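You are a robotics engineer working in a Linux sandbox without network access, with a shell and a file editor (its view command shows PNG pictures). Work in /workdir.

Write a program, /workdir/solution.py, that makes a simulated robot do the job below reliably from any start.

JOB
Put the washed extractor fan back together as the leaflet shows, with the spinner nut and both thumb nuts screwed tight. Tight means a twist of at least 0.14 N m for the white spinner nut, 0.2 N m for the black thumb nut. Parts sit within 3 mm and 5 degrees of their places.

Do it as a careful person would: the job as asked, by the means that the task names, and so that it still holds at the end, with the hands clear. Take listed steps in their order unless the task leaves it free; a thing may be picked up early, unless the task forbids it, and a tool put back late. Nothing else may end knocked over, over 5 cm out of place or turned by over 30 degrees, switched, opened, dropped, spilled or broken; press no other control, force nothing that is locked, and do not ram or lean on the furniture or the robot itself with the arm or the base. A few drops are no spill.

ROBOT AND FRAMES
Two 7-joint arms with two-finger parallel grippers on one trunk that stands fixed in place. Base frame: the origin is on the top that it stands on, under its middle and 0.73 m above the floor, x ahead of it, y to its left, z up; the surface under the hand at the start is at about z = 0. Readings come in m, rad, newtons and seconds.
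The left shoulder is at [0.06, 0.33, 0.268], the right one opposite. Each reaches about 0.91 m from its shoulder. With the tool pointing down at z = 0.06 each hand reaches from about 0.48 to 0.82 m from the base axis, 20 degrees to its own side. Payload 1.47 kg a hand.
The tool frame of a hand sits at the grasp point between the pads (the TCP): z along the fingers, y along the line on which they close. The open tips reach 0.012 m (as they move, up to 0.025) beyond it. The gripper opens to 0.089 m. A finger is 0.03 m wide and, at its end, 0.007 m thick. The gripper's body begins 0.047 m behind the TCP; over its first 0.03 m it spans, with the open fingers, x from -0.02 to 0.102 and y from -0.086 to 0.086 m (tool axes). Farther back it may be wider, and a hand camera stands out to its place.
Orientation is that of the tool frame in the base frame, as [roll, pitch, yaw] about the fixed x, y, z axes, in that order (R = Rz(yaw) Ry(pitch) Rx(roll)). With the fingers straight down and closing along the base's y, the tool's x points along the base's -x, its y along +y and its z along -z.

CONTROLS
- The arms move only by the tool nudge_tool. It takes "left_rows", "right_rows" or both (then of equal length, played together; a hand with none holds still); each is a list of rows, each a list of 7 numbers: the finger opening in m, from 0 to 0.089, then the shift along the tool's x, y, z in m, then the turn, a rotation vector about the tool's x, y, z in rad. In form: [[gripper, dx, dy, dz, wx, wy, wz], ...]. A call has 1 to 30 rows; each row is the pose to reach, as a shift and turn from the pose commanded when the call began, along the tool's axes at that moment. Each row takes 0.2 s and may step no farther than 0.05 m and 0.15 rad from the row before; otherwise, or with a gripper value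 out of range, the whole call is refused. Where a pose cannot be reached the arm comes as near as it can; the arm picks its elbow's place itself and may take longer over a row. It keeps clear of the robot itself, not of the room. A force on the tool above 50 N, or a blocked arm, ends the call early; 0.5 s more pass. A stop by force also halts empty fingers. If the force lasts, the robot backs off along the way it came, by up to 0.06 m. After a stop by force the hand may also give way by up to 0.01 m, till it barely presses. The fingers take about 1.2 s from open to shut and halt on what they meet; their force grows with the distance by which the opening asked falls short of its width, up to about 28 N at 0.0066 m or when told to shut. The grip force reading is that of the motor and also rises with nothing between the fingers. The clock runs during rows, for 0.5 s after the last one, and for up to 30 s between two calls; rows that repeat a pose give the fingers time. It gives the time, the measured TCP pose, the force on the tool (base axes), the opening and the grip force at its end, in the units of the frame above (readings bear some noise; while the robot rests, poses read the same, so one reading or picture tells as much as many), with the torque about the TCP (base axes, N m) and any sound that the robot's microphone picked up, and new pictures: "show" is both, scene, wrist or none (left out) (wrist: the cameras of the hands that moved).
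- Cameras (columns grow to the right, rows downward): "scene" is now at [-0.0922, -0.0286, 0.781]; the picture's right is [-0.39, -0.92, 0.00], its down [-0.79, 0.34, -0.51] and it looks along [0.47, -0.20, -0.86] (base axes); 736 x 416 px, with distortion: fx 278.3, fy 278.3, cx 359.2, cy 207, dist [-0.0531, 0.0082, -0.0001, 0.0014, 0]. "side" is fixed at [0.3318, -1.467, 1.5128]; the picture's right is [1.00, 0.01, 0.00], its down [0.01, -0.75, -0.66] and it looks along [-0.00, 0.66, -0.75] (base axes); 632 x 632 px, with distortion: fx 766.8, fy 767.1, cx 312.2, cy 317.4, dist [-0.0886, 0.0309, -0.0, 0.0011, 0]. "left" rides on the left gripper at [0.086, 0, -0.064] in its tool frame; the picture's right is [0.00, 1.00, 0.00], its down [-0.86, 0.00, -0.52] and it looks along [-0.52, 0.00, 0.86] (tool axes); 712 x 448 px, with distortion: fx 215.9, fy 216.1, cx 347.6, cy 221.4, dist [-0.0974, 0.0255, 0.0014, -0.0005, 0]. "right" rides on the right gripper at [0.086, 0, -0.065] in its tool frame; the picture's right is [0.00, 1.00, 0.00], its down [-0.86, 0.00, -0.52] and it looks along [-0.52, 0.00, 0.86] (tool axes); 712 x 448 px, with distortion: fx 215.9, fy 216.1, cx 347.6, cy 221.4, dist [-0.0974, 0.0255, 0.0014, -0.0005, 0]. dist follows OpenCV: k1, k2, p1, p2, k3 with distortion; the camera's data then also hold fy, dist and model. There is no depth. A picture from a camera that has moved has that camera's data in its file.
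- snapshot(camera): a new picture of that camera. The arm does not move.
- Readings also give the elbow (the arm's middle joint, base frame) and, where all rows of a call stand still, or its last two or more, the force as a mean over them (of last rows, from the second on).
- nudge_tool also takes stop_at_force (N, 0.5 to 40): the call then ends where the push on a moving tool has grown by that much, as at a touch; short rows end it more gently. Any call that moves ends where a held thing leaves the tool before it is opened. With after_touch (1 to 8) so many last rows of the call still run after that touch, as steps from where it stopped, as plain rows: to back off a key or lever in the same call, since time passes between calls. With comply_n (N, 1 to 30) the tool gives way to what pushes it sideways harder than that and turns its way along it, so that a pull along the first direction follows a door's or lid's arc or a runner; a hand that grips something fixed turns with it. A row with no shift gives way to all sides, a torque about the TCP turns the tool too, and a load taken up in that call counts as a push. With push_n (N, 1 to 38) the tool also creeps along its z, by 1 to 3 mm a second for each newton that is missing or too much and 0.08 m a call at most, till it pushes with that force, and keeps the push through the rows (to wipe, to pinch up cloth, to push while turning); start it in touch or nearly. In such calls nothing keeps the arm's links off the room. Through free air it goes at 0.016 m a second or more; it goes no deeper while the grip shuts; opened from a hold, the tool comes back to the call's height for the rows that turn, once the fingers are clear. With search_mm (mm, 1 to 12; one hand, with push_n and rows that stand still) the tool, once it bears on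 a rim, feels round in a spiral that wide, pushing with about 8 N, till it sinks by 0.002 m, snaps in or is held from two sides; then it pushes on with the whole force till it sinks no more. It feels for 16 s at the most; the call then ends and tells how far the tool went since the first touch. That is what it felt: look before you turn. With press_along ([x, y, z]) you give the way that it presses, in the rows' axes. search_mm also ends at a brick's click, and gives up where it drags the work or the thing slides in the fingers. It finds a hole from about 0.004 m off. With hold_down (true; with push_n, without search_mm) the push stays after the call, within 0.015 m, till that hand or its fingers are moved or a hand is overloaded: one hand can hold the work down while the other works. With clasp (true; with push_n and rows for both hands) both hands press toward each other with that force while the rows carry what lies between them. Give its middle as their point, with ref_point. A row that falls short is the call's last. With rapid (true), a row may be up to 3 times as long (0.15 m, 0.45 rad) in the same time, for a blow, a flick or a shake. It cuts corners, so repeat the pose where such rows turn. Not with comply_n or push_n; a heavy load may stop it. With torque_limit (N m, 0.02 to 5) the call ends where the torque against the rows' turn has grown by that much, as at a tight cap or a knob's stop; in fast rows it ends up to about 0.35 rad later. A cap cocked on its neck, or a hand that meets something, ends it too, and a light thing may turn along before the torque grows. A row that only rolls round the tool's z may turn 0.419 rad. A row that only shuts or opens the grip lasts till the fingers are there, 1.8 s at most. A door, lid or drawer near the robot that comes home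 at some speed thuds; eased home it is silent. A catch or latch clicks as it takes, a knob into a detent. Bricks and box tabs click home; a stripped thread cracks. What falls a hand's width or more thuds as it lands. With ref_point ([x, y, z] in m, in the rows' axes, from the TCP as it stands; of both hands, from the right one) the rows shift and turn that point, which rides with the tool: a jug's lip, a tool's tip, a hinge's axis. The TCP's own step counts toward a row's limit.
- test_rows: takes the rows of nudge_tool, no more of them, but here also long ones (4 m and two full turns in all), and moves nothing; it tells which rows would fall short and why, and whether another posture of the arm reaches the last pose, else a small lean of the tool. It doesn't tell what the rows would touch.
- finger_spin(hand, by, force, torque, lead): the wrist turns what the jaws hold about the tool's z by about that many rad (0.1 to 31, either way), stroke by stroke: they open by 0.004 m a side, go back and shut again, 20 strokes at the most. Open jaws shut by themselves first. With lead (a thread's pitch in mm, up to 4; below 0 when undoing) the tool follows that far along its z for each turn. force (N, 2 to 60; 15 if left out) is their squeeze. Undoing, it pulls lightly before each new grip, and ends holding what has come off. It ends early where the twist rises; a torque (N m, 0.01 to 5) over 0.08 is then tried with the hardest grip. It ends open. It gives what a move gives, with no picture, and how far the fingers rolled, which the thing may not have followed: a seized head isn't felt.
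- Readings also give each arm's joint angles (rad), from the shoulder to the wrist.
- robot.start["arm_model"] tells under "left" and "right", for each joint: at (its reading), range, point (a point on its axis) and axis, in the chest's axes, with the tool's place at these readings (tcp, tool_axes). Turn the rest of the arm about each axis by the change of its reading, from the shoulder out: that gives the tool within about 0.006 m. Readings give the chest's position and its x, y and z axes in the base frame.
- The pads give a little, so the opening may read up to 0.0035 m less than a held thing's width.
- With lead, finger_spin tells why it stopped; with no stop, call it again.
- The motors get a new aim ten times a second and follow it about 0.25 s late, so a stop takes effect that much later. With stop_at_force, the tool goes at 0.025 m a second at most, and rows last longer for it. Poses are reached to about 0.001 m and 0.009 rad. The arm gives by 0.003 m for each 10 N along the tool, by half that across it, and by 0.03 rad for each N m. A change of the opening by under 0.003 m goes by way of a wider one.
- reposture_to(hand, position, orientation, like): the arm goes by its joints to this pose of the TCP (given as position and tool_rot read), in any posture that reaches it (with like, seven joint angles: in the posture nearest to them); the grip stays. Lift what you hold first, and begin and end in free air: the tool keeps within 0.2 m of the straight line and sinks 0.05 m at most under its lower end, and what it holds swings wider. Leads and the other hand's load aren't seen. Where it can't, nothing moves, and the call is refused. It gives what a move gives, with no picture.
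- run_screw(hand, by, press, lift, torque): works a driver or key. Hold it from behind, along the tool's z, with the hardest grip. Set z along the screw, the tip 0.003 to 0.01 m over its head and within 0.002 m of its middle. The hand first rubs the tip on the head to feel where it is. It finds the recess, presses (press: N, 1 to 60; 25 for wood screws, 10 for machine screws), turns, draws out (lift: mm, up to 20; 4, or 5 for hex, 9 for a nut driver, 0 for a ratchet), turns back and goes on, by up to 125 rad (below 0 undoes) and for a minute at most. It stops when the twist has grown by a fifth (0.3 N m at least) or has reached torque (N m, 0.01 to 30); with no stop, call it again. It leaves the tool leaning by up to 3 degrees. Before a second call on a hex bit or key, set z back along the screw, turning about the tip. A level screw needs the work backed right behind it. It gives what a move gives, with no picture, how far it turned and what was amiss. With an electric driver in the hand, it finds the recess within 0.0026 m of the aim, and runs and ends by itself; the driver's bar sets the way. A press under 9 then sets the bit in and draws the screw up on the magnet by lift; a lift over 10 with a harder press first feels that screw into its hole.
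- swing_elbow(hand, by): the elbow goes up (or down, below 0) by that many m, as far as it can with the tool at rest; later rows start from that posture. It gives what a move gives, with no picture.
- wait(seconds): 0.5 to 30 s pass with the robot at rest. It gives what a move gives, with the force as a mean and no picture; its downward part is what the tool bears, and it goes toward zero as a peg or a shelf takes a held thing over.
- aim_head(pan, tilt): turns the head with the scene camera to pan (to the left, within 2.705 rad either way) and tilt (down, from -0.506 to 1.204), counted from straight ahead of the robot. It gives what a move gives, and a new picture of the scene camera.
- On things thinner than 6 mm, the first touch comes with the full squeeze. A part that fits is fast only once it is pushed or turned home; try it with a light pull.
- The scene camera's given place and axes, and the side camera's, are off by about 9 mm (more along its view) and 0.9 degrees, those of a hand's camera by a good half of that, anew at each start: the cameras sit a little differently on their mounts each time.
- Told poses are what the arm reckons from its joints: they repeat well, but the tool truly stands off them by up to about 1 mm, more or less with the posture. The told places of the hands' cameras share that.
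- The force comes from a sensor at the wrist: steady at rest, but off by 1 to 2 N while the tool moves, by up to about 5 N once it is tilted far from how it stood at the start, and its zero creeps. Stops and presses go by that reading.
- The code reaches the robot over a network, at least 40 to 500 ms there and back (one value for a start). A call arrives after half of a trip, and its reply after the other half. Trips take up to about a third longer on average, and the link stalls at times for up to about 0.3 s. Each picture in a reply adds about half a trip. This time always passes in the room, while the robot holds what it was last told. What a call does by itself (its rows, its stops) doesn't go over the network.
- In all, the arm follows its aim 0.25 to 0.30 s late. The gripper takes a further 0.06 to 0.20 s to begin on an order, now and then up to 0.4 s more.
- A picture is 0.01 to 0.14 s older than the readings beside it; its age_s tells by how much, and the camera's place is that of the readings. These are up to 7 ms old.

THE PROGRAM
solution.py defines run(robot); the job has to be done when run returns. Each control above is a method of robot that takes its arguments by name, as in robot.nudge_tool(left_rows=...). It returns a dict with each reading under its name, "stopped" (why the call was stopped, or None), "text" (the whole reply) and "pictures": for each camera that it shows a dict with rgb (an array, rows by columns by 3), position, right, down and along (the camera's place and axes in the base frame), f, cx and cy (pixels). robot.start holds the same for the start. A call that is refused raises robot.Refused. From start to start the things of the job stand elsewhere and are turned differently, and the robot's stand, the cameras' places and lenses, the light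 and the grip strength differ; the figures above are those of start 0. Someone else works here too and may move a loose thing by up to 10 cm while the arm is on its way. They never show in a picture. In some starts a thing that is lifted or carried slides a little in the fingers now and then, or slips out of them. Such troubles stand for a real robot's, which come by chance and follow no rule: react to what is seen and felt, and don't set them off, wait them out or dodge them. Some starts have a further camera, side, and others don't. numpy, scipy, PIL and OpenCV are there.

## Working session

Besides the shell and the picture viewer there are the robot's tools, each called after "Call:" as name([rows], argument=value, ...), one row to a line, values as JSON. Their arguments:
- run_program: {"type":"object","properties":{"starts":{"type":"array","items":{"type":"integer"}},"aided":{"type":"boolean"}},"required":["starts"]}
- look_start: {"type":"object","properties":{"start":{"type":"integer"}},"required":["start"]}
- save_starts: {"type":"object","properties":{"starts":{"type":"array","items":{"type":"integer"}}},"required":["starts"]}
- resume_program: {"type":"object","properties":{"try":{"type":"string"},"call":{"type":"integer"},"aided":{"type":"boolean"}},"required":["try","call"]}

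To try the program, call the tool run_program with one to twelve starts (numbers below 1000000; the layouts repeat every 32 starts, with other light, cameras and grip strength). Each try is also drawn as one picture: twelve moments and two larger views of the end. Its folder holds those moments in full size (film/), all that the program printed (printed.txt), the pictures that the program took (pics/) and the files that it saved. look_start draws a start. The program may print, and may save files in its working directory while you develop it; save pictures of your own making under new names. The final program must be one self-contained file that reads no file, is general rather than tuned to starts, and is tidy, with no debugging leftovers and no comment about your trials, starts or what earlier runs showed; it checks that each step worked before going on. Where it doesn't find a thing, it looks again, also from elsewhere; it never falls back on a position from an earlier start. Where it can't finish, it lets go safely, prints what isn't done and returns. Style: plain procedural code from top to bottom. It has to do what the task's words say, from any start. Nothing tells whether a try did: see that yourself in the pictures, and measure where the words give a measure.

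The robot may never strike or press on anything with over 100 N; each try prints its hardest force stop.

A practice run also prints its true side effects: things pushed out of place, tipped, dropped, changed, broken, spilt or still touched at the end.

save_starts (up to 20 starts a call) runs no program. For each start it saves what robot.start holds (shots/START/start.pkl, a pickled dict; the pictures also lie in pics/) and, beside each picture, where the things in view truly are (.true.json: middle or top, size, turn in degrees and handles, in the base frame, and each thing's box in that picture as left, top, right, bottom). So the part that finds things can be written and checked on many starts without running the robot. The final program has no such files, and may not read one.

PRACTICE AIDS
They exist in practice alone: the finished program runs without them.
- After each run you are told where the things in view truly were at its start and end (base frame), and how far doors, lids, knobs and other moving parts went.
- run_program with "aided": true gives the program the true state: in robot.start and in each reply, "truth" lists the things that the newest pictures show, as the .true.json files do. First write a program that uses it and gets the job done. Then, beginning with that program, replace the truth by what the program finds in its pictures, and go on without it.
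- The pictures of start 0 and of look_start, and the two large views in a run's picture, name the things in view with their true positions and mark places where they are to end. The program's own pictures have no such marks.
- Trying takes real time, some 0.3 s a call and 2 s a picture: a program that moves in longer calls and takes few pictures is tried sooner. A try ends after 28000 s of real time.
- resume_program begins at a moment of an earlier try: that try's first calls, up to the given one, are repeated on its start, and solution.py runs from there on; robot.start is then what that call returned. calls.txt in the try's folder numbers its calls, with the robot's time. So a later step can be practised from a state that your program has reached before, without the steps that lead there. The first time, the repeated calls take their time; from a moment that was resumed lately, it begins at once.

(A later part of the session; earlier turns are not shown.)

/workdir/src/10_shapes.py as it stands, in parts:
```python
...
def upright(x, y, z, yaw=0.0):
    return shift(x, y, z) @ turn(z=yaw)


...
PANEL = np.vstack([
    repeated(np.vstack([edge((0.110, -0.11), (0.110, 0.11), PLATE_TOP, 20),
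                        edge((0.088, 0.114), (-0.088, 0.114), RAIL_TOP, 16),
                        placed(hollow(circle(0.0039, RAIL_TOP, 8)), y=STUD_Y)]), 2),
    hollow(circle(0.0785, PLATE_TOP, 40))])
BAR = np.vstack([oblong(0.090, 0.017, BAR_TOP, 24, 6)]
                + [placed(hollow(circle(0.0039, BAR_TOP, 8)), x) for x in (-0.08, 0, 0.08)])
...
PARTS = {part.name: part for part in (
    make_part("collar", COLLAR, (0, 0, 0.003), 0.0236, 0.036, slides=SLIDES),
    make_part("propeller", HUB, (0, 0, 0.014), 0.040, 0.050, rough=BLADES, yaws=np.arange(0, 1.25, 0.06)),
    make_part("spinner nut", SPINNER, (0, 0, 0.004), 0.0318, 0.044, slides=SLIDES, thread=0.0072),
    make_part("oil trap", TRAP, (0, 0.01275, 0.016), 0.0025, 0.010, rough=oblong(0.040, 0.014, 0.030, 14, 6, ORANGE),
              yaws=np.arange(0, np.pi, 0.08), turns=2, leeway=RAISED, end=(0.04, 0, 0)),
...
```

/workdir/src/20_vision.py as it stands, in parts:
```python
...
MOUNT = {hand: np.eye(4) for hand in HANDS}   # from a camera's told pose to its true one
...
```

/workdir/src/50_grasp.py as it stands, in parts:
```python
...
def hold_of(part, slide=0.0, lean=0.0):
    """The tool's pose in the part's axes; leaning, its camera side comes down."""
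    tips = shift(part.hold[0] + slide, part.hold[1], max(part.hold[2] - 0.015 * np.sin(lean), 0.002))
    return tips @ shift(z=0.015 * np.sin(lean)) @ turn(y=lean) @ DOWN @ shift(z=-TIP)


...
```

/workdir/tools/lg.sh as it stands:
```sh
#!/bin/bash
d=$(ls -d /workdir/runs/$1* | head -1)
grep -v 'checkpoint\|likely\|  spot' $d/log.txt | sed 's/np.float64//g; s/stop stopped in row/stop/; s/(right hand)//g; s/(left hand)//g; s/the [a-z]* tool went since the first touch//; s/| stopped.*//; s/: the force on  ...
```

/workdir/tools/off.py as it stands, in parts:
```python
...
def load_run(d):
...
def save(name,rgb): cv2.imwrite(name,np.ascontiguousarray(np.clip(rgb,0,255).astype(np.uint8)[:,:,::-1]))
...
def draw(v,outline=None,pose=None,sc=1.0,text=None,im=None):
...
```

```bash
cd /workdir && tools/lg.sh 026_start4 200 | grep -v 'choice\|shut\|INSTALL' | awk 'NR<=22 || NR>42' | head -130
```

```text
[164 c78 v1] hover [510.3 -615.6 -0.1 -90.] 0.8 truth [([511,-614],[0,20],248.0,0)]
[179 c85 v2] track frame [328.9 -201.2 0. -0.1] 0.91 truth [([307,-200],[0,114],0.0,0)]
[179 c85 v2] in hand [-3.6 0.6 -0. 0. 0. -0.] 0.63 free [-4. 0.7 0.6 -0. -4.1 0.] 0.8 nominal [328.9 -201.1 89.4 45.8] truth [([328,-202],[90,110],24.0,0)] gap 0.0317
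[183 c88 v2] settle [(0.77),(0.77),(0.41)]
[184 c89 v2] lowered 11.0 [331.6 -197.9 105.5 45.7] F[0.1 -0.1 0.3] gap 31.7 stop 3 force
[186 c90 v2] pushed 8.3 [330.3 -199. 102.8 45.7] F[-4. -3.2 6.6] gap 31.7
[191 c91 v2] turned [327.6 -198.6 73.7 -68.5] [329.6 -201.8 102.2 -68.5] F[-5.7 6.4 3.3] gap 31.7
[192 c92 v2] pulled [327.6 -198.5 73.7 -68.5] [329.6 -201.8 102.2 -68.5] F[-2.7 4.1 -0.2] gap 31.7 stop 1 force
[197 c96 v2] settle [(2.79),(1.27),(0.15)]
[263 c97 v2] spun {'by': 31.0,'lead': 1.25} [328.6 -200.2 102.5 -178.8] F[0.2 -0.2 0.2] gap 46.7 fingers rolled: 17.628 | strokes: 7
[328 c98 v2] spun {'by': 25.132741228718295,'lead': 1.25} [329. -200.1 100.7 -179.9] F[-0.1 -0.2 0.5] gap 47.2 fingers rolled: 15.708 | strokes: 6
[354 c99 v2] spun {'by': 16.084954386379714,'lead': 1.25} [329. -200.3 100.7 -73.7] F[-0.1 -0.5 0.3] gap 46.1 stop the twist at the wrist rose to the torque asked for fingers rolled: 1.885 | strokes: 
[367 c100 v2] spun {'by': 6.0,'lead': 0.01} [329. -200.3 100.7 -76.1] F[-0.4 -0.5 0.2] gap 47.2 stop the twist at the wrist rose to the torque asked for fingers rolled: 0.017 | strokes: 2 
[368 c102 v3] check [0. 0.1 -0.2 0. 0. -0.] 0.66 truth [([329,-200],[66,87],28.0,0)]
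[381 c107 v5] hover [388.9 -626.7 3.2 -143.1] 0.65 truth [([389,-626],[4,34],-53.0,0)]
[398 c114 v6] track frame [329.3 -201.5 0. -0.1] 0.9 truth [([308,-200],[0,114],0.0,0)]
[398 c114 v6] in hand [-2.6 -0.2 0. 0. -0.5 0.] 0.66 free [-2.9 -0.3 -0. -0. -0.6 0.2] 0.63 nominal [195.8 -201.4 69.6 89.9] truth [([195,-202],[70,100],180.0,0)] gap 0.0029
[401 c115 v6] settle [(0.16)]
[402 c116 v6] lowered 12.8 [184. -197.7 97.5 89.9] F[-0.1 -0.6 0.1] gap 2.9
[403 c117 v6] pushed 11.7 [184. -197.9 96.4 89.9] F[-0.2 -0.6 0.] gap 2.9
[416 c118 v6] searched 11.8 [184. -197.8 96.5 89.9] F[-0.3 -0.5 0.2] gap 2.9 right hand out of reach,approached as far as the arm can: row 1,2,3 (row 1: the arm wou
[417 c119 v6] pushed 11.8 [184. -197.8 96.5 89.9] F[-0.1 -0.6 0.1] gap 2.9
[513 c148 v9] track frame [329. -201.6 0. -0.1] 0.9 truth [([308,-200],[0,114],0.0,0)]
[513 c148 v9] in hand [-0.2 -0.2 -0. -0. -0.7 0.3] 0.69 free [-0.3 -0.2 0.2 -0. -0.6 0.3] 0.66 nominal [196.5 -201.4 70.5 90.] truth [([196,-200],[70,101],180.0,1)] gap 0.0029
[517 c150 v9] settle [(0.46),(0.45)]
[519 c151 v9] lowered 11.9 [184.1 -197.9 96.6 90.5] F[-0.2 -1.1 1.3] gap 2.9 stop 3 force
[521 c152 v9] pushed 11.6 [184.2 -198.1 96.3 90.4] F[-1.4 -2.7 3.7] gap 2.9
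[525 c153 v9] searched -0.1 [184. -197.4 84.5 90.7] F[-0.1 -0.7 1.2] gap 2.9 stop 3 : it sank and bears again,or i : [-0.0002,0.0006,-0.0118] 
[528 c156 v10] check [0.8 0.9 -0.4 2.5 -0.3 0.7] 0.82 truth [([197,-199],[44,74],181.0,0)]
[571 c178 v20] frame left [330.1 -199.4 0. -0.] [1.7 2. 2.2 -0.6 0.3 0.4]
[586 c183 v22] hover [309.1 54.8 4.3 -0.] 0.75 truth [([308,54],[4,27],0.0,0)]
[597 c189 v23] track frame [330.1 -199.3 0. -0.1] 0.98 truth [([308,-200],[0,114],0.0,0)]
[597 c189 v23] in hand [-0.2 -0.8 -0. 0.1 -0.4 -0.1] 0.62 free [-0.3 -0.8 0.5 -0. -0.2 -0.1] 0.68 nominal [330.2 -259.4 144.7 -0.1] truth [([329,-259],[144,167],0.0,0)] gap 0.0339
[604 c193 v23] settle [(0.88),(0.69),(0.76),(0.5)]
[606 c194 v23] lowered 1.8 [330. -102.1 116.2 -0.1] F[-0.2 0.3 -1.3] gap 33.9 stop 8 force
[609 c197 v24] check [-0.1 0.7 0.4 -0.1 0.2 -0.] 0.83 truth [([329,-199],[84,107],0.0,0)]
[635 c204 v26] hover [201.7 -591.1 4.6 -90.2] 0.91 truth [([202,-590],[4,23],0.0,0)]
[648 c210 v27] track panel [328.3 -200.5 84. -0.1] 0.67 truth [([308,-200],[0,114],0.0,0)]
[648 c210 v27] in hand [1.3 0.6 0. -0. 5.4 -0.2] 0.69 free [3.9 -0.4 18.8 0.1 14.9 1.4] 0.81 nominal [396.9 -198.6 112.4 -90.3] truth [([397,-198],[112,132],0.0,0)] gap 0.004
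[654 c214 v27] settle [(1.5),(1.2),(0.65),(0.32)]
[656 c215 v27] lowered 6.2 [394.9 -201. 122.5 -90.2] F[-0.6 -0.6 0.6] gap 4.0 stop 3 force
[658 c216 v27] pushed 5.1 [394.6 -200.5 121.4 -90.] F[-0.4 -1.3 3.8] gap 4.0
[663 c217 v27] searched -0.7 [393.7 -200.7 115.6 -90.1] F[-1. -0.9 1.9] gap 4.0 stop 3 : it sank and bears again,or i : [-0.0012,-0.0002,-0.0058] 
[666 c220 v28] check [-2.6 -0.6 -12.6 0.1 -0. -0.2] 0.67 truth [([394,-198],[89,108],0.0,0)]
[684 c225 v30] hover [268. -591. 4.4 -90.1] 0.96 truth [([268,-590],[4,23],0.0,0)]
[696 c231 v31] track panel [327.4 -200.7 84. -0.] 0.65 truth [([308,-200],[0,114],0.0,0)]
[696 c231 v31] in hand [0.1 0.5 -0. 0. -0.7 0.3] 0.62 free [0. 0.4 0.4 0. -1.5 0.3] 0.65 nominal [372.8 -200.4 110.7 -90.] truth [([373,-199],[111,131],0.0,0)] gap 0.004
[702 c235 v31] settle [(0.52),(0.46),(0.56),(0.47)]
[703 c236 v31] lowered 8.9 [373. -200.7 125.3 -90.] F[-0.7 -0.8 0.4] gap 4.0 stop 3 force
[705 c237 v31] pushed 3.5 [372.6 -200.7 119.9 -90.1] F[-1. -0.8 0.6] gap 4.0
[707 c238 v31] pushed 0.1 [372.5 -200.6 116.5 -90.1] F[-0.1 -0.5 3.2] gap 4.0
[710 c241 v32] check [-0.7 1.2 -2.3 0.2 0.5 -0.3] 0.84 truth [([373,-199],[89,108],0.0,0)]
[728 c246 v34] hover [289.8 -591.1 4.3 -90.1] 0.91 truth [([290,-590],[4,23],0.0,0)]
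[741 c252 v35] track panel [328.8 -200.5 84. -0.1] 0.67 truth [([308,-200],[0,114],0.0,0)]
[741 c252 v35] in hand [1.2 -0.1 -0. -0. 4.7 0.2] 0.92 free [1.8 -0.2 7.5 -0. 8.4 0.3] 0.77 nominal [348.3 -200.9 111.8 -90.1] truth [([348,-201],[112,131],0.0,0)] gap 0.004
[748 c258 v35] settle [(1.03),(0.73),(1.08),(0.82),(0.92),(0.18)]
[750 c259 v35] lowered 6.1 [350.9 -201.4 122.9 -89.8] F[-0.6 -1. 0.4] gap 4.0 stop 3 force
[752 c260 v35] pushed 5.1 [351.8 -201.1 121.9 -90.] F[-1.8 -0.5 4.] gap 4.0
[769 c261 v35] searched -0.7 [350.2 -201. 116.1 -89.5] F[-0.2 -2.4 5.5] gap 4.0 : [-0.0015,-0.0001,-0.0059]
[773 c264 v36] check [0.9 9.7 12.7 34.1 -2.7 1.3] 0.94 truth [([350,-199],[89,108],0.0,0)]
[791 c269 v38] hover [224.4 -591.1 3. -90.] 0.91 truth [([225,-590],[4,23],0.0,0)]
[803 c275 v39] track panel [328.3 -200.4 84. 0.4] 0.64 truth [([308,-200],[0,114],0.0,0)]
[803 c275 v39] in hand [0.2 0.7 0. 0. 0.1 -0.2] 0.73 free [0.3 0.8 2.4 0. 2.1 -0.2] 0.69 nominal [328.3 -199.9 110.9 -90.] truth [([328,-199],[111,130],0.0,0)] gap 0.004
[812 c282 v39] settle [(0.73),(0.81),(0.71),(1.57),(1.12),(0.7)]
[814 c283 v39] lowered 6.3 [329.3 -200.3 122.9 -89.9] F[-0.7 -0.8 0.5] gap 4.0 stop 3 force
[816 c284 v39] pushed -0.2 [329.2 -200.5 116.4 -89.9] F[-0.4 -0.6 1.5] gap 4.0
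[819 c287 v40] check [-0.6 2.4 -2.8 0.7 4.9 -0.7] 0.86 truth [([330,-199],[89,108],0.0,0)]
[837 c292 v42] hover [245.9 -590.9 4.5 -90.1] 0.91 truth [([246,-590],[4,23],0.0,0)]
[850 c298 v43] track panel [330.1 -200.2 84. -0.1] 0.67 truth [([308,-200],[0,114],0.0,0)]
[850 c298 v43] in hand [1.2 -0.4 -0. -0. 5. 0.4] 0.77 free [2.9 -0.6 13.3 -0. 11.8 0.5] 0.85 nominal [305.7 -200.1 111.2 -89.7] truth [([306,-199],[111,131],0.0,0)] gap 0.004
[859 c305 v43] settle [(0.66),(0.8),(1.46),(0.63),(0.98),(1.15)]
[860 c306 v43] lowered 6.8 [307.4 -199.8 122.7 -89.6] F[-0.6 -0.8 0.2] gap 4.0 stop 3 force
[862 c307 v43] pushed 4.8 [307.8 -200.2 120.7 -89.6] F[-1.1 0. 3.4] gap 4.0
[864 c308 v43] pushed 4.6 [307.9 -200.2 120.5 -89.6] F[-1.3 -0.9 3.5] gap 4.0
[877 c309 v43] searched -0.5 [304.8 -201.3 115.4 -89.9] F[0.3 -1. 1.1] gap 4.0 stop 3 : it sank and bears again,or i : [-0.003,-0.0016,-0.0053] 
[880 c312 v44] check [-2.6 -3.1 -4. -0.1 -0.1 -0.1] 0.8 truth [([305,-199],[89,108],0.0,0)]
[899 c317 v46] hover [312.3 -590.8 4.3 -90.1] 0.93 truth [([312,-590],[4,23],0.0,0)]
[911 c323 v47] track panel [327.6 -201.2 84. -0.1] 0.64 truth [([308,-200],[0,114],0.0,0)]
[911 c323 v47] in hand [1.2 0.3 0. 0. 5.1 0.1] 0.81 free [2. 0.2 8.1 0. 9.1 0.3] 0.77 nominal [286.5 -200.4 113.3 -90.] truth [([286,-200],[113,132],0.0,0)] gap 0.004
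[920 c330 v47] settle [(0.77),(0.5),(1.42),(0.84),(0.78),(0.72)]
[922 c331 v47] lowered 7.1 [283.5 -201.7 123.5 -90.1] F[-0.6 -0.9 1.] gap 4.0 stop 3 force
[924 c332 v47] pushed 6.5 [284.5 -201.2 122.9 -90.2] F[-1.3 -0.6 3.4] gap 4.0
[929 c333 v47] searched 1.0 [284.6 -199.3 117.4 -89.6] F[-0.8 -0.9 0.7] gap 4.0 stop 3 : it sank and bears again,or i : [0.0,0.0019,-0.0054] 
[932 c336 v48] check [-2. 0.6 -3.9 -0. -2.1 0.2] 0.73 truth [([284,-198],[89,108],0.0,0)]
[950 c341 v50] hover [334.2 -590.9 4.2 -90.] 0.91 truth [([334,-590],[4,23],0.0,0)]
[962 c347 v51] track panel [328.1 -199.9 84. 0.] 0.62 truth [([308,-200],[0,114],0.0,0)]
[962 c347 v51] in hand [0.1 0.1 0. 0. -1.6 0.1] 0.77 free [0.1 0. -0.6 0. -4.1 0.2] 0.92 nominal [260.9 -201. 111.4 -90.] truth [([261,-200],[111,130],0.0,0)] gap 0.004
[964 c348 v51] settle [(0.39)]
[965 c349 v51] lowered 2.2 [262. -199.5 118.6 -90.] F[-0.6 -1. 0.5] gap 4.0 stop 3 force
[967 c350 v51] pushed 1.1 [262.7 -199. 117.5 -89.9] F[-2.2 -2. 4.1] gap 4.0
[971 c353 v52] check [-1.1 0.6 -5.1 0.3 2.2 -0.] 0.88 truth [([263,-198],[89,108],0.0,0)]
[989 c359 v54] hover [308.5 203.6 9.7 -0.1] 0.87 truth [([308,203],[12,28],0.0,0)]
[1003 c365 v55] track panel [328.6 -198.4 84. -0.4] 0.39 truth [([308,-200],[0,114],0.0,0)]
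[1003 c365 v55] in hand [-1.1 -1. 0. 0.2 0.8 0.1] 0.75 free [-0.3 -1. -0.8 0.3 0.8 0.1] 0.82 nominal [326.2 -298. 129.2 -0.3] truth [([325,-298],[129,149],0.0,1)] gap 0.0141
[1008 c368 v55] settle [(1.76),(1.17),(0.49)]
[1010 c369 v55] lowered -1.6 [282.6 -297.1 128.7 -0.7] F[0. -0.1 0.3] gap 14.1 stop 5 force
[1013 c372 v56] check [1.5 -0.6 -0.6 -1.9 0.3 -0.5] 0.73 truth [([328,-298],[98,114],-1.0,0)]
[1028 c377 v58] hover [308.7 259.7 10.5 -0.1] 0.96 truth [([308,259],[12,28],0.0,0)]
[1040 c383 v59] track panel [328.4 -199.4 84. -0.4] 0.29 truth [([308,-200],[0,114],0.0,0)]
[1042 c385 v60] track panel [381.8 -224.6 84. 2.6] 0.13 truth [([308,-200],[0,114],0.0,0)]
[1045 c387 v61] track panel [330. -199.5 84. -0.2] 0.31 truth [([308,-200],[0,114],0.0,0)]
[1045 c387 v61] TROUBLE the panel is not where it was [282. -100.7 159.3 0.] F[-0.8 0.4 -0.9] gap 14.1 [([329,-101],[128,147],0.0,1),([328,-298],[98,114],-1.0,0)]
[1050 c390 v62] track panel [329.6 -200.1 84. -0.2] 0.27 truth [([308,-200],[0,114],0.0,0)]
[1050 c390 v62] TROUBLE the panel is not where it was [281.9 -99.7 159.4 0.] F[-0.9 0.3 -1.] gap 14.1 [([329,-100],[128,147],0.0,1),([328,-298],[98,114],-1.0,0)]
[1054 c393 v63] track panel [328.7 -199.8 84. -0.2] 0.3 truth [([308,-200],[0,114],0.0,0)]
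[1057 c395 v64] track panel [380.9 -228.9 84. 0.9] 0.16 truth [([308,-200],[0,114],0.0,0)]
[1060 c397 v65] track panel [328.6 -199.7 84. -0.2] 0.3 truth [([308,-200],[0,114],0.0,0)]
[1060 c397 v65] TROUBLE the panel does not stay put [282.1 -100.7 159.8 -0.1] F[-0.9 0.5 -1.] gap 14.1 [([329,-101],[128,146],0.0,0),([328,-298],[98,114],-1.0,0)]
[1063 c400 v66] track panel [379.7 -225.3 84. 1.7] 0.11 truth [([308,-200],[0,114],0.0,0)]
[1066 c402 v67] track panel [328.6 -199.5 84. 0.1] 0.27 truth [([308,-200],[0,114],0.0,0)]
[1069 c404 v68] track panel [376.5 -228.6 84. 0.7] 0.15 truth [([308,-200],[0,114],0.0,0)]
[1069 c404 v68] TROUBLE the panel does not stay put [333.6 -126.8 159.5 -0.2] F[-0.9 0.2 -0.9] gap 14.1 [([380,-127],[128,147],0.0,1),([328,-298],[98,114],-1.0,0)]
[1072 c407 v69] track panel [328.9 -200.2 84. -0.6] 0.28 truth [([308,-200],[0,114],0.0,0)]
[1072 c407 v69] TROUBLE the panel is not where it was [281.8 -101.1 159.9 -0.2] F[-1.1 0.4 -1.1] gap 14.1 [([329,-101],[128,146],0.0,1),([328,-298],[98,114],-1.0,0)]
the oil trap does not go into its place; trying again
the oil trap does not go into its place; trying again
the oil trap does not go into its place; trying again
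the panel is not where it was; trying again
the panel is not where it was; trying again
the panel does not stay put; trying again
the panel does not stay put; trying again
the panel is not where it was; trying again
Not done: the clamp bar is not in place
```

```bash
cd /workdir && grep -A22 '^## 11[68] \|^## 15[03] ' runs/026_start4/calls_full.txt | grep '##\|right_joint\|right_elbow\|reach' | cut -c1-400; tools/lg.sh 026_start4 160 | sed -n 28,48p; cat > /tmp/t5.py <<'E'
exec(open('/workdir/tools/off.py').read())
V=load_run('026_start4'); ims=[]
for i in (27,31,35,43):
    v=V[i]; MOUNT['right']=v['mount']; p=PARTS['slat']; P=v['tool']@np.linalg.inv(hold_of(p)); sc=3
    im=draw(v,p.outline,P,sc)
    ims.append(im[60*sc:300*sc,320*sc:390*sc])
v=V[54]; sc=2; ims.append(draw(v,BAR,upright(.3085,.2036,.012),sc)[0:360*sc,280*sc:430*sc])
v=V[59]; ims.append(draw(v,PANEL,upright(.3286,-.199,.084),sc)[0:360*sc,230*sc:600*sc])
save('/workdir/v/a.png',np.hstack(ims))
E
python3 /tmp/t5.py
```

```text
## 116 nudge_tool {'right_rows': '4 rows, last [ 0.     -0.0001 -0.      0.0169  0.     -0.      0.    ]', 'stop_at_force': 3.0} 
right_joint angles: [0.536, -1.082, 0.417, 3.157, 0.424, 1.066, -1.04]
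right_elbow: [-0.154, -0.432, 0.448]
right hand out of reach, approached as far as the arm can: row 2 (row 2: the arm would meet the robot's body; short by 0.006 m and 0.0 rad)
## 118 nudge_tool {'right_rows': '3 rows, last [ 0.  0. -0.  0. -0.  0.  0.]', 'push_n': 6, 'search_mm': 2.0} 
right_joint angles: [0.522, -1.086, 0.443, 3.159, 0.45, 1.068, -1.056]
right_elbow: [-0.1569, -0.428, 0.4471]
right hand out of reach, approached as far as the arm can: row 1, 2, 3 (row 1: the arm would meet the robot's body; short by 0.0 m and 0.0 rad)
## 150 nudge_tool {'right_rows': '1 rows, last [ 0.     -0.0001 -0.0001 -0.      0.0021  0.0003  0.0016]'} 
right_joint angles: [1.164, -1.157, -0.534, 3.157, -0.531, 1.124, -0.408]
right_elbow: [-0.0139, -0.57, 0.4268]
## 151 nudge_tool {'right_rows': '4 rows, last [ 0.     -0.0004  0.      0.0177  0.      0.     -0.    ]', 'stop_at_force': 3.0} 
## 153 nudge_tool {'right_rows': '3 rows, last [ 0. -0.  0.  0.  0. -0.  0.]', 'push_n': 6, 'search_mm': 2.0} 
right_joint angles: [1.211, -1.059, -0.599, 3.161, -0.609, 1.054, -0.356]
right_elbow: [0.0049, -0.5599, 0.4491]
[417 c119 v6] pushed 11.8 [184. -197.8 96.5 89.9] F[-0.1 -0.6 0.1] gap 2.9
[430 c120 v6] searched 10.8 [184.1 -197.9 95.5 89.9] F[-0.2 -0.9 0.3] gap 2.9 right hand out of reach,approached as far as the arm can: row 1,2,3 (row 1: the ar
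[430 c120 v6] TROUBLE the oil trap does not go into its place [184.1 -197.9 95.5 89.9] F[-0.2 -0.9 0.3] gap 2.9 [([196,-199],[55,85],180.0,0)]
[432 c121 v6] INSTALL oil trap 1
[434 c123 v7] track frame [329.2 -201.3 0. -0.] 0.93 truth [([308,-200],[0,114],0.0,0)]
[434 c123 v7] in hand [0.1 0.1 0. 0. -0.3 0.2] 0.66 free [-0.3 0.1 -0. -0. -0.4 0.3] 0.74 nominal [196.5 -201.9 70.1 89.9] truth [([196,-200],[70,101],180.0,1)]
[440 c127 v7] settle [(0.4),(0.9),(1.13),(0.48)]
[441 c128 v7] lowered 16.1 [183.7 -198.4 100.8 90.4] F[-0.1 -0.6 0.1] gap 2.9
[442 c129 v7] pushed 16.1 [183.7 -198.4 100.8 90.4] F[-0.1 -0.8 0.2] gap 2.9
[455 c130 v7] searched 14.8 [184.1 -198.1 99.5 90.4] F[-0.1 -0.6 0.2] gap 2.9 right hand out of reach,approached as far as the arm can: row 1,2,3 (row 1: the ar
[456 c131 v7] pushed 14.8 [184.1 -198.1 99.5 90.4] F[-0.2 -0.7 0.2] gap 2.9
[469 c132 v7] searched 14.8 [184.1 -198.1 99.5 90.4] F[-0.4 -0.8 0.4] gap 2.9 right hand out of reach,approached as far as the arm can: row 1,2,3 (row 1: the ar
[469 c132 v7] TROUBLE the oil trap does not go into its place [184.1 -198.1 99.5 90.4] F[-0.4 -0.8 0.4] gap 2.9 [([196,-199],[58,89],180.0,1)]
[471 c133 v7] INSTALL oil trap 2
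[473 c135 v8] track frame [329.4 -201.3 0. -0.1] 0.83 truth [([308,-200],[0,114],0.0,0)]
[473 c135 v8] in hand [-0.2 0.1 0. -0. 0.2 -0.1] 0.69 free [-0.1 0.1 -0.2 0. 0.1 -0.] 0.69 nominal [196.1 -201.8 70. 89.7] truth [([196,-200],[70,101],180.0,1)]
[480 c140 v8] settle [(0.59),(0.5),(0.54),(0.68),(0.54)]
[481 c141 v8] lowered 13.9 [184. -197.5 98.6 89.9] F[0. -0.6 0.4] gap 2.9
[482 c142 v8] pushed 13.9 [184. -197.6 98.6 89.8] F[0. -0.6 0.4] gap 2.9
[496 c143 v8] searched 12.8 [183.9 -198.1 97.5 89.8] F[-0.2 -0.8 0.5] gap 2.9 right hand out of reach,approached as far as the arm can: row 1,2,3 (row 1: the ar
[497 c144 v8] pushed 12.8 [183.9 -198.1 97.5 89.8] F[-0.2 -0.8 0.5] gap 2.9
```

View /workdir/v/a.png

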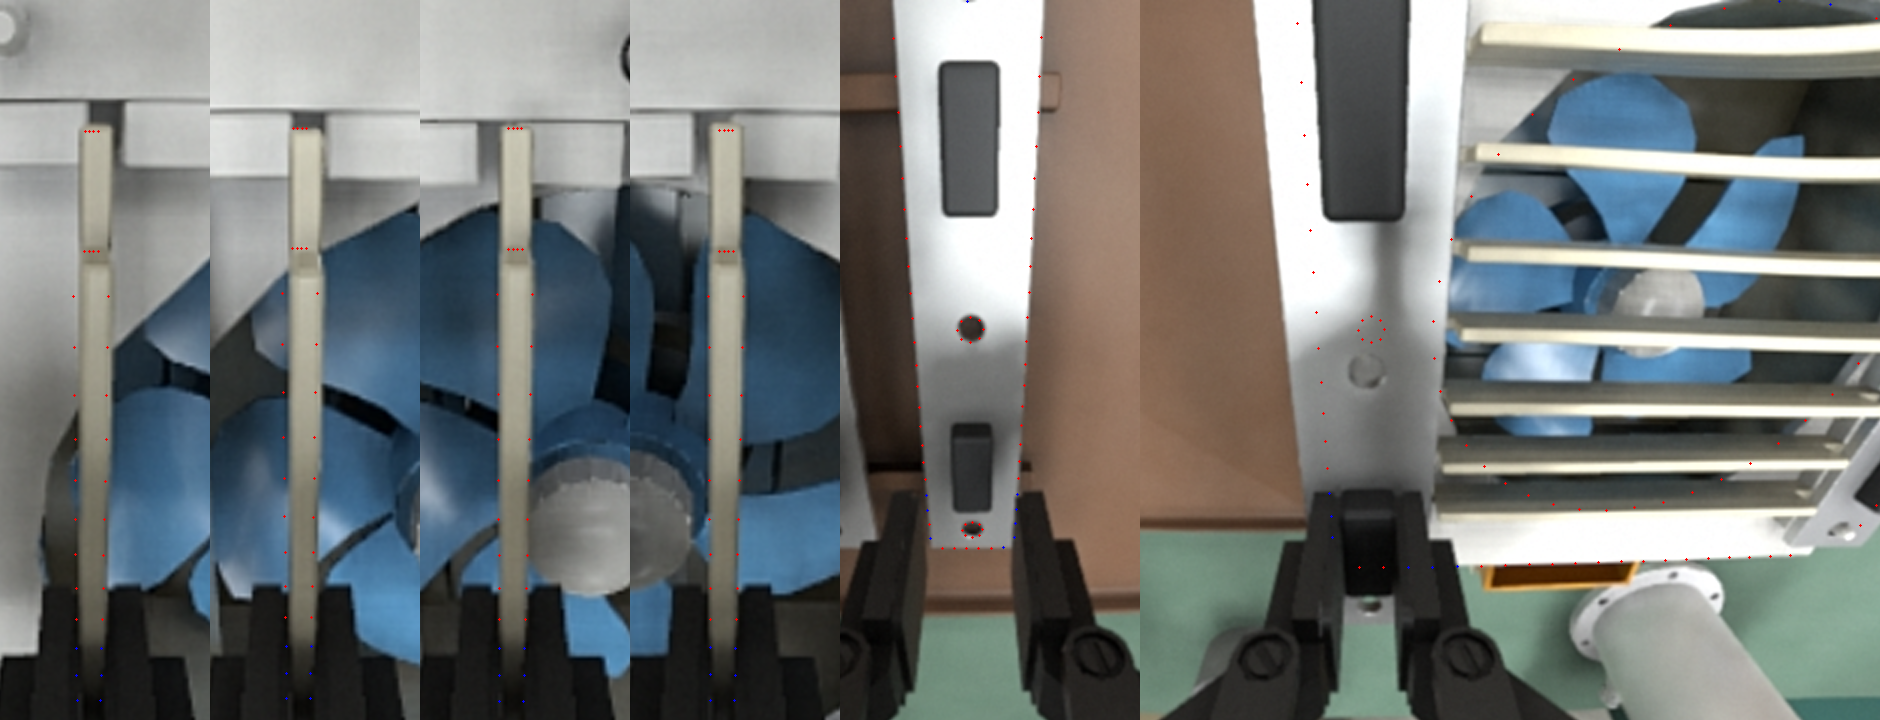

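```bash
cd /workdir && wc -l src/*.py && cat tools/full.sh tools/build.sh tools/lg.sh
```

```text
  210 src/10_shapes.py
  202 src/20_vision.py
  154 src/30_motion.py
  103 src/40_find.py
  171 src/50_grasp.py
  152 src/60_fit.py
   62 src/debug.py
   42 src/dev1.py
   15 src/dev2.py
   29 src/devlib.py
   37 src/main_collect.py
   46 src/main_full.py
   23 src/main_picks.py
 1246 total
#!/bin/bash
# full.sh [RUN STEP]
cd /workdir
if [ -n "$1" ]; then sed "s/^RESUME = None/RESUME = ('$1', $2)/" src/main_full.py > /tmp/_m.py; grep "checkpoint $2\$" runs/$1/log.txt; else cp src/main_full.py /tmp/_m.py; fi
tools/build.sh /tmp/_m.py
#!/bin/bash
# build.sh main_file [nodebug]
cd /workdir
if [ -z "$2" ]; then cat src/[0-9]*.py src/debug.py $1 > solution.py; else cat src/[0-9]*.py $1 > solution.py; fi
python3 -c "import ast;ast.parse(open('solution.py').read())"
#!/bin/bash
d=$(ls -d /workdir/runs/$1* | head -1)
grep -v 'checkpoint\|likely\|  spot' $d/log.txt | sed 's/np.float64//g; s/stop stopped in row/stop/; s/(right hand)//g; s/(left hand)//g; s/the [a-z]* tool went since the first touch//; s/| stopped.*//; s/: the force on the tool chang.*/force/; s/ stop None//; s/ grip [0-9.]*//; s/ M\[[^]]*\]//; s/  */ /g; s/\[ /[/g; s/ \]/]/g; s/, /,/g' | cut -c1-${2:-220}; cat $d/printed.txt
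```

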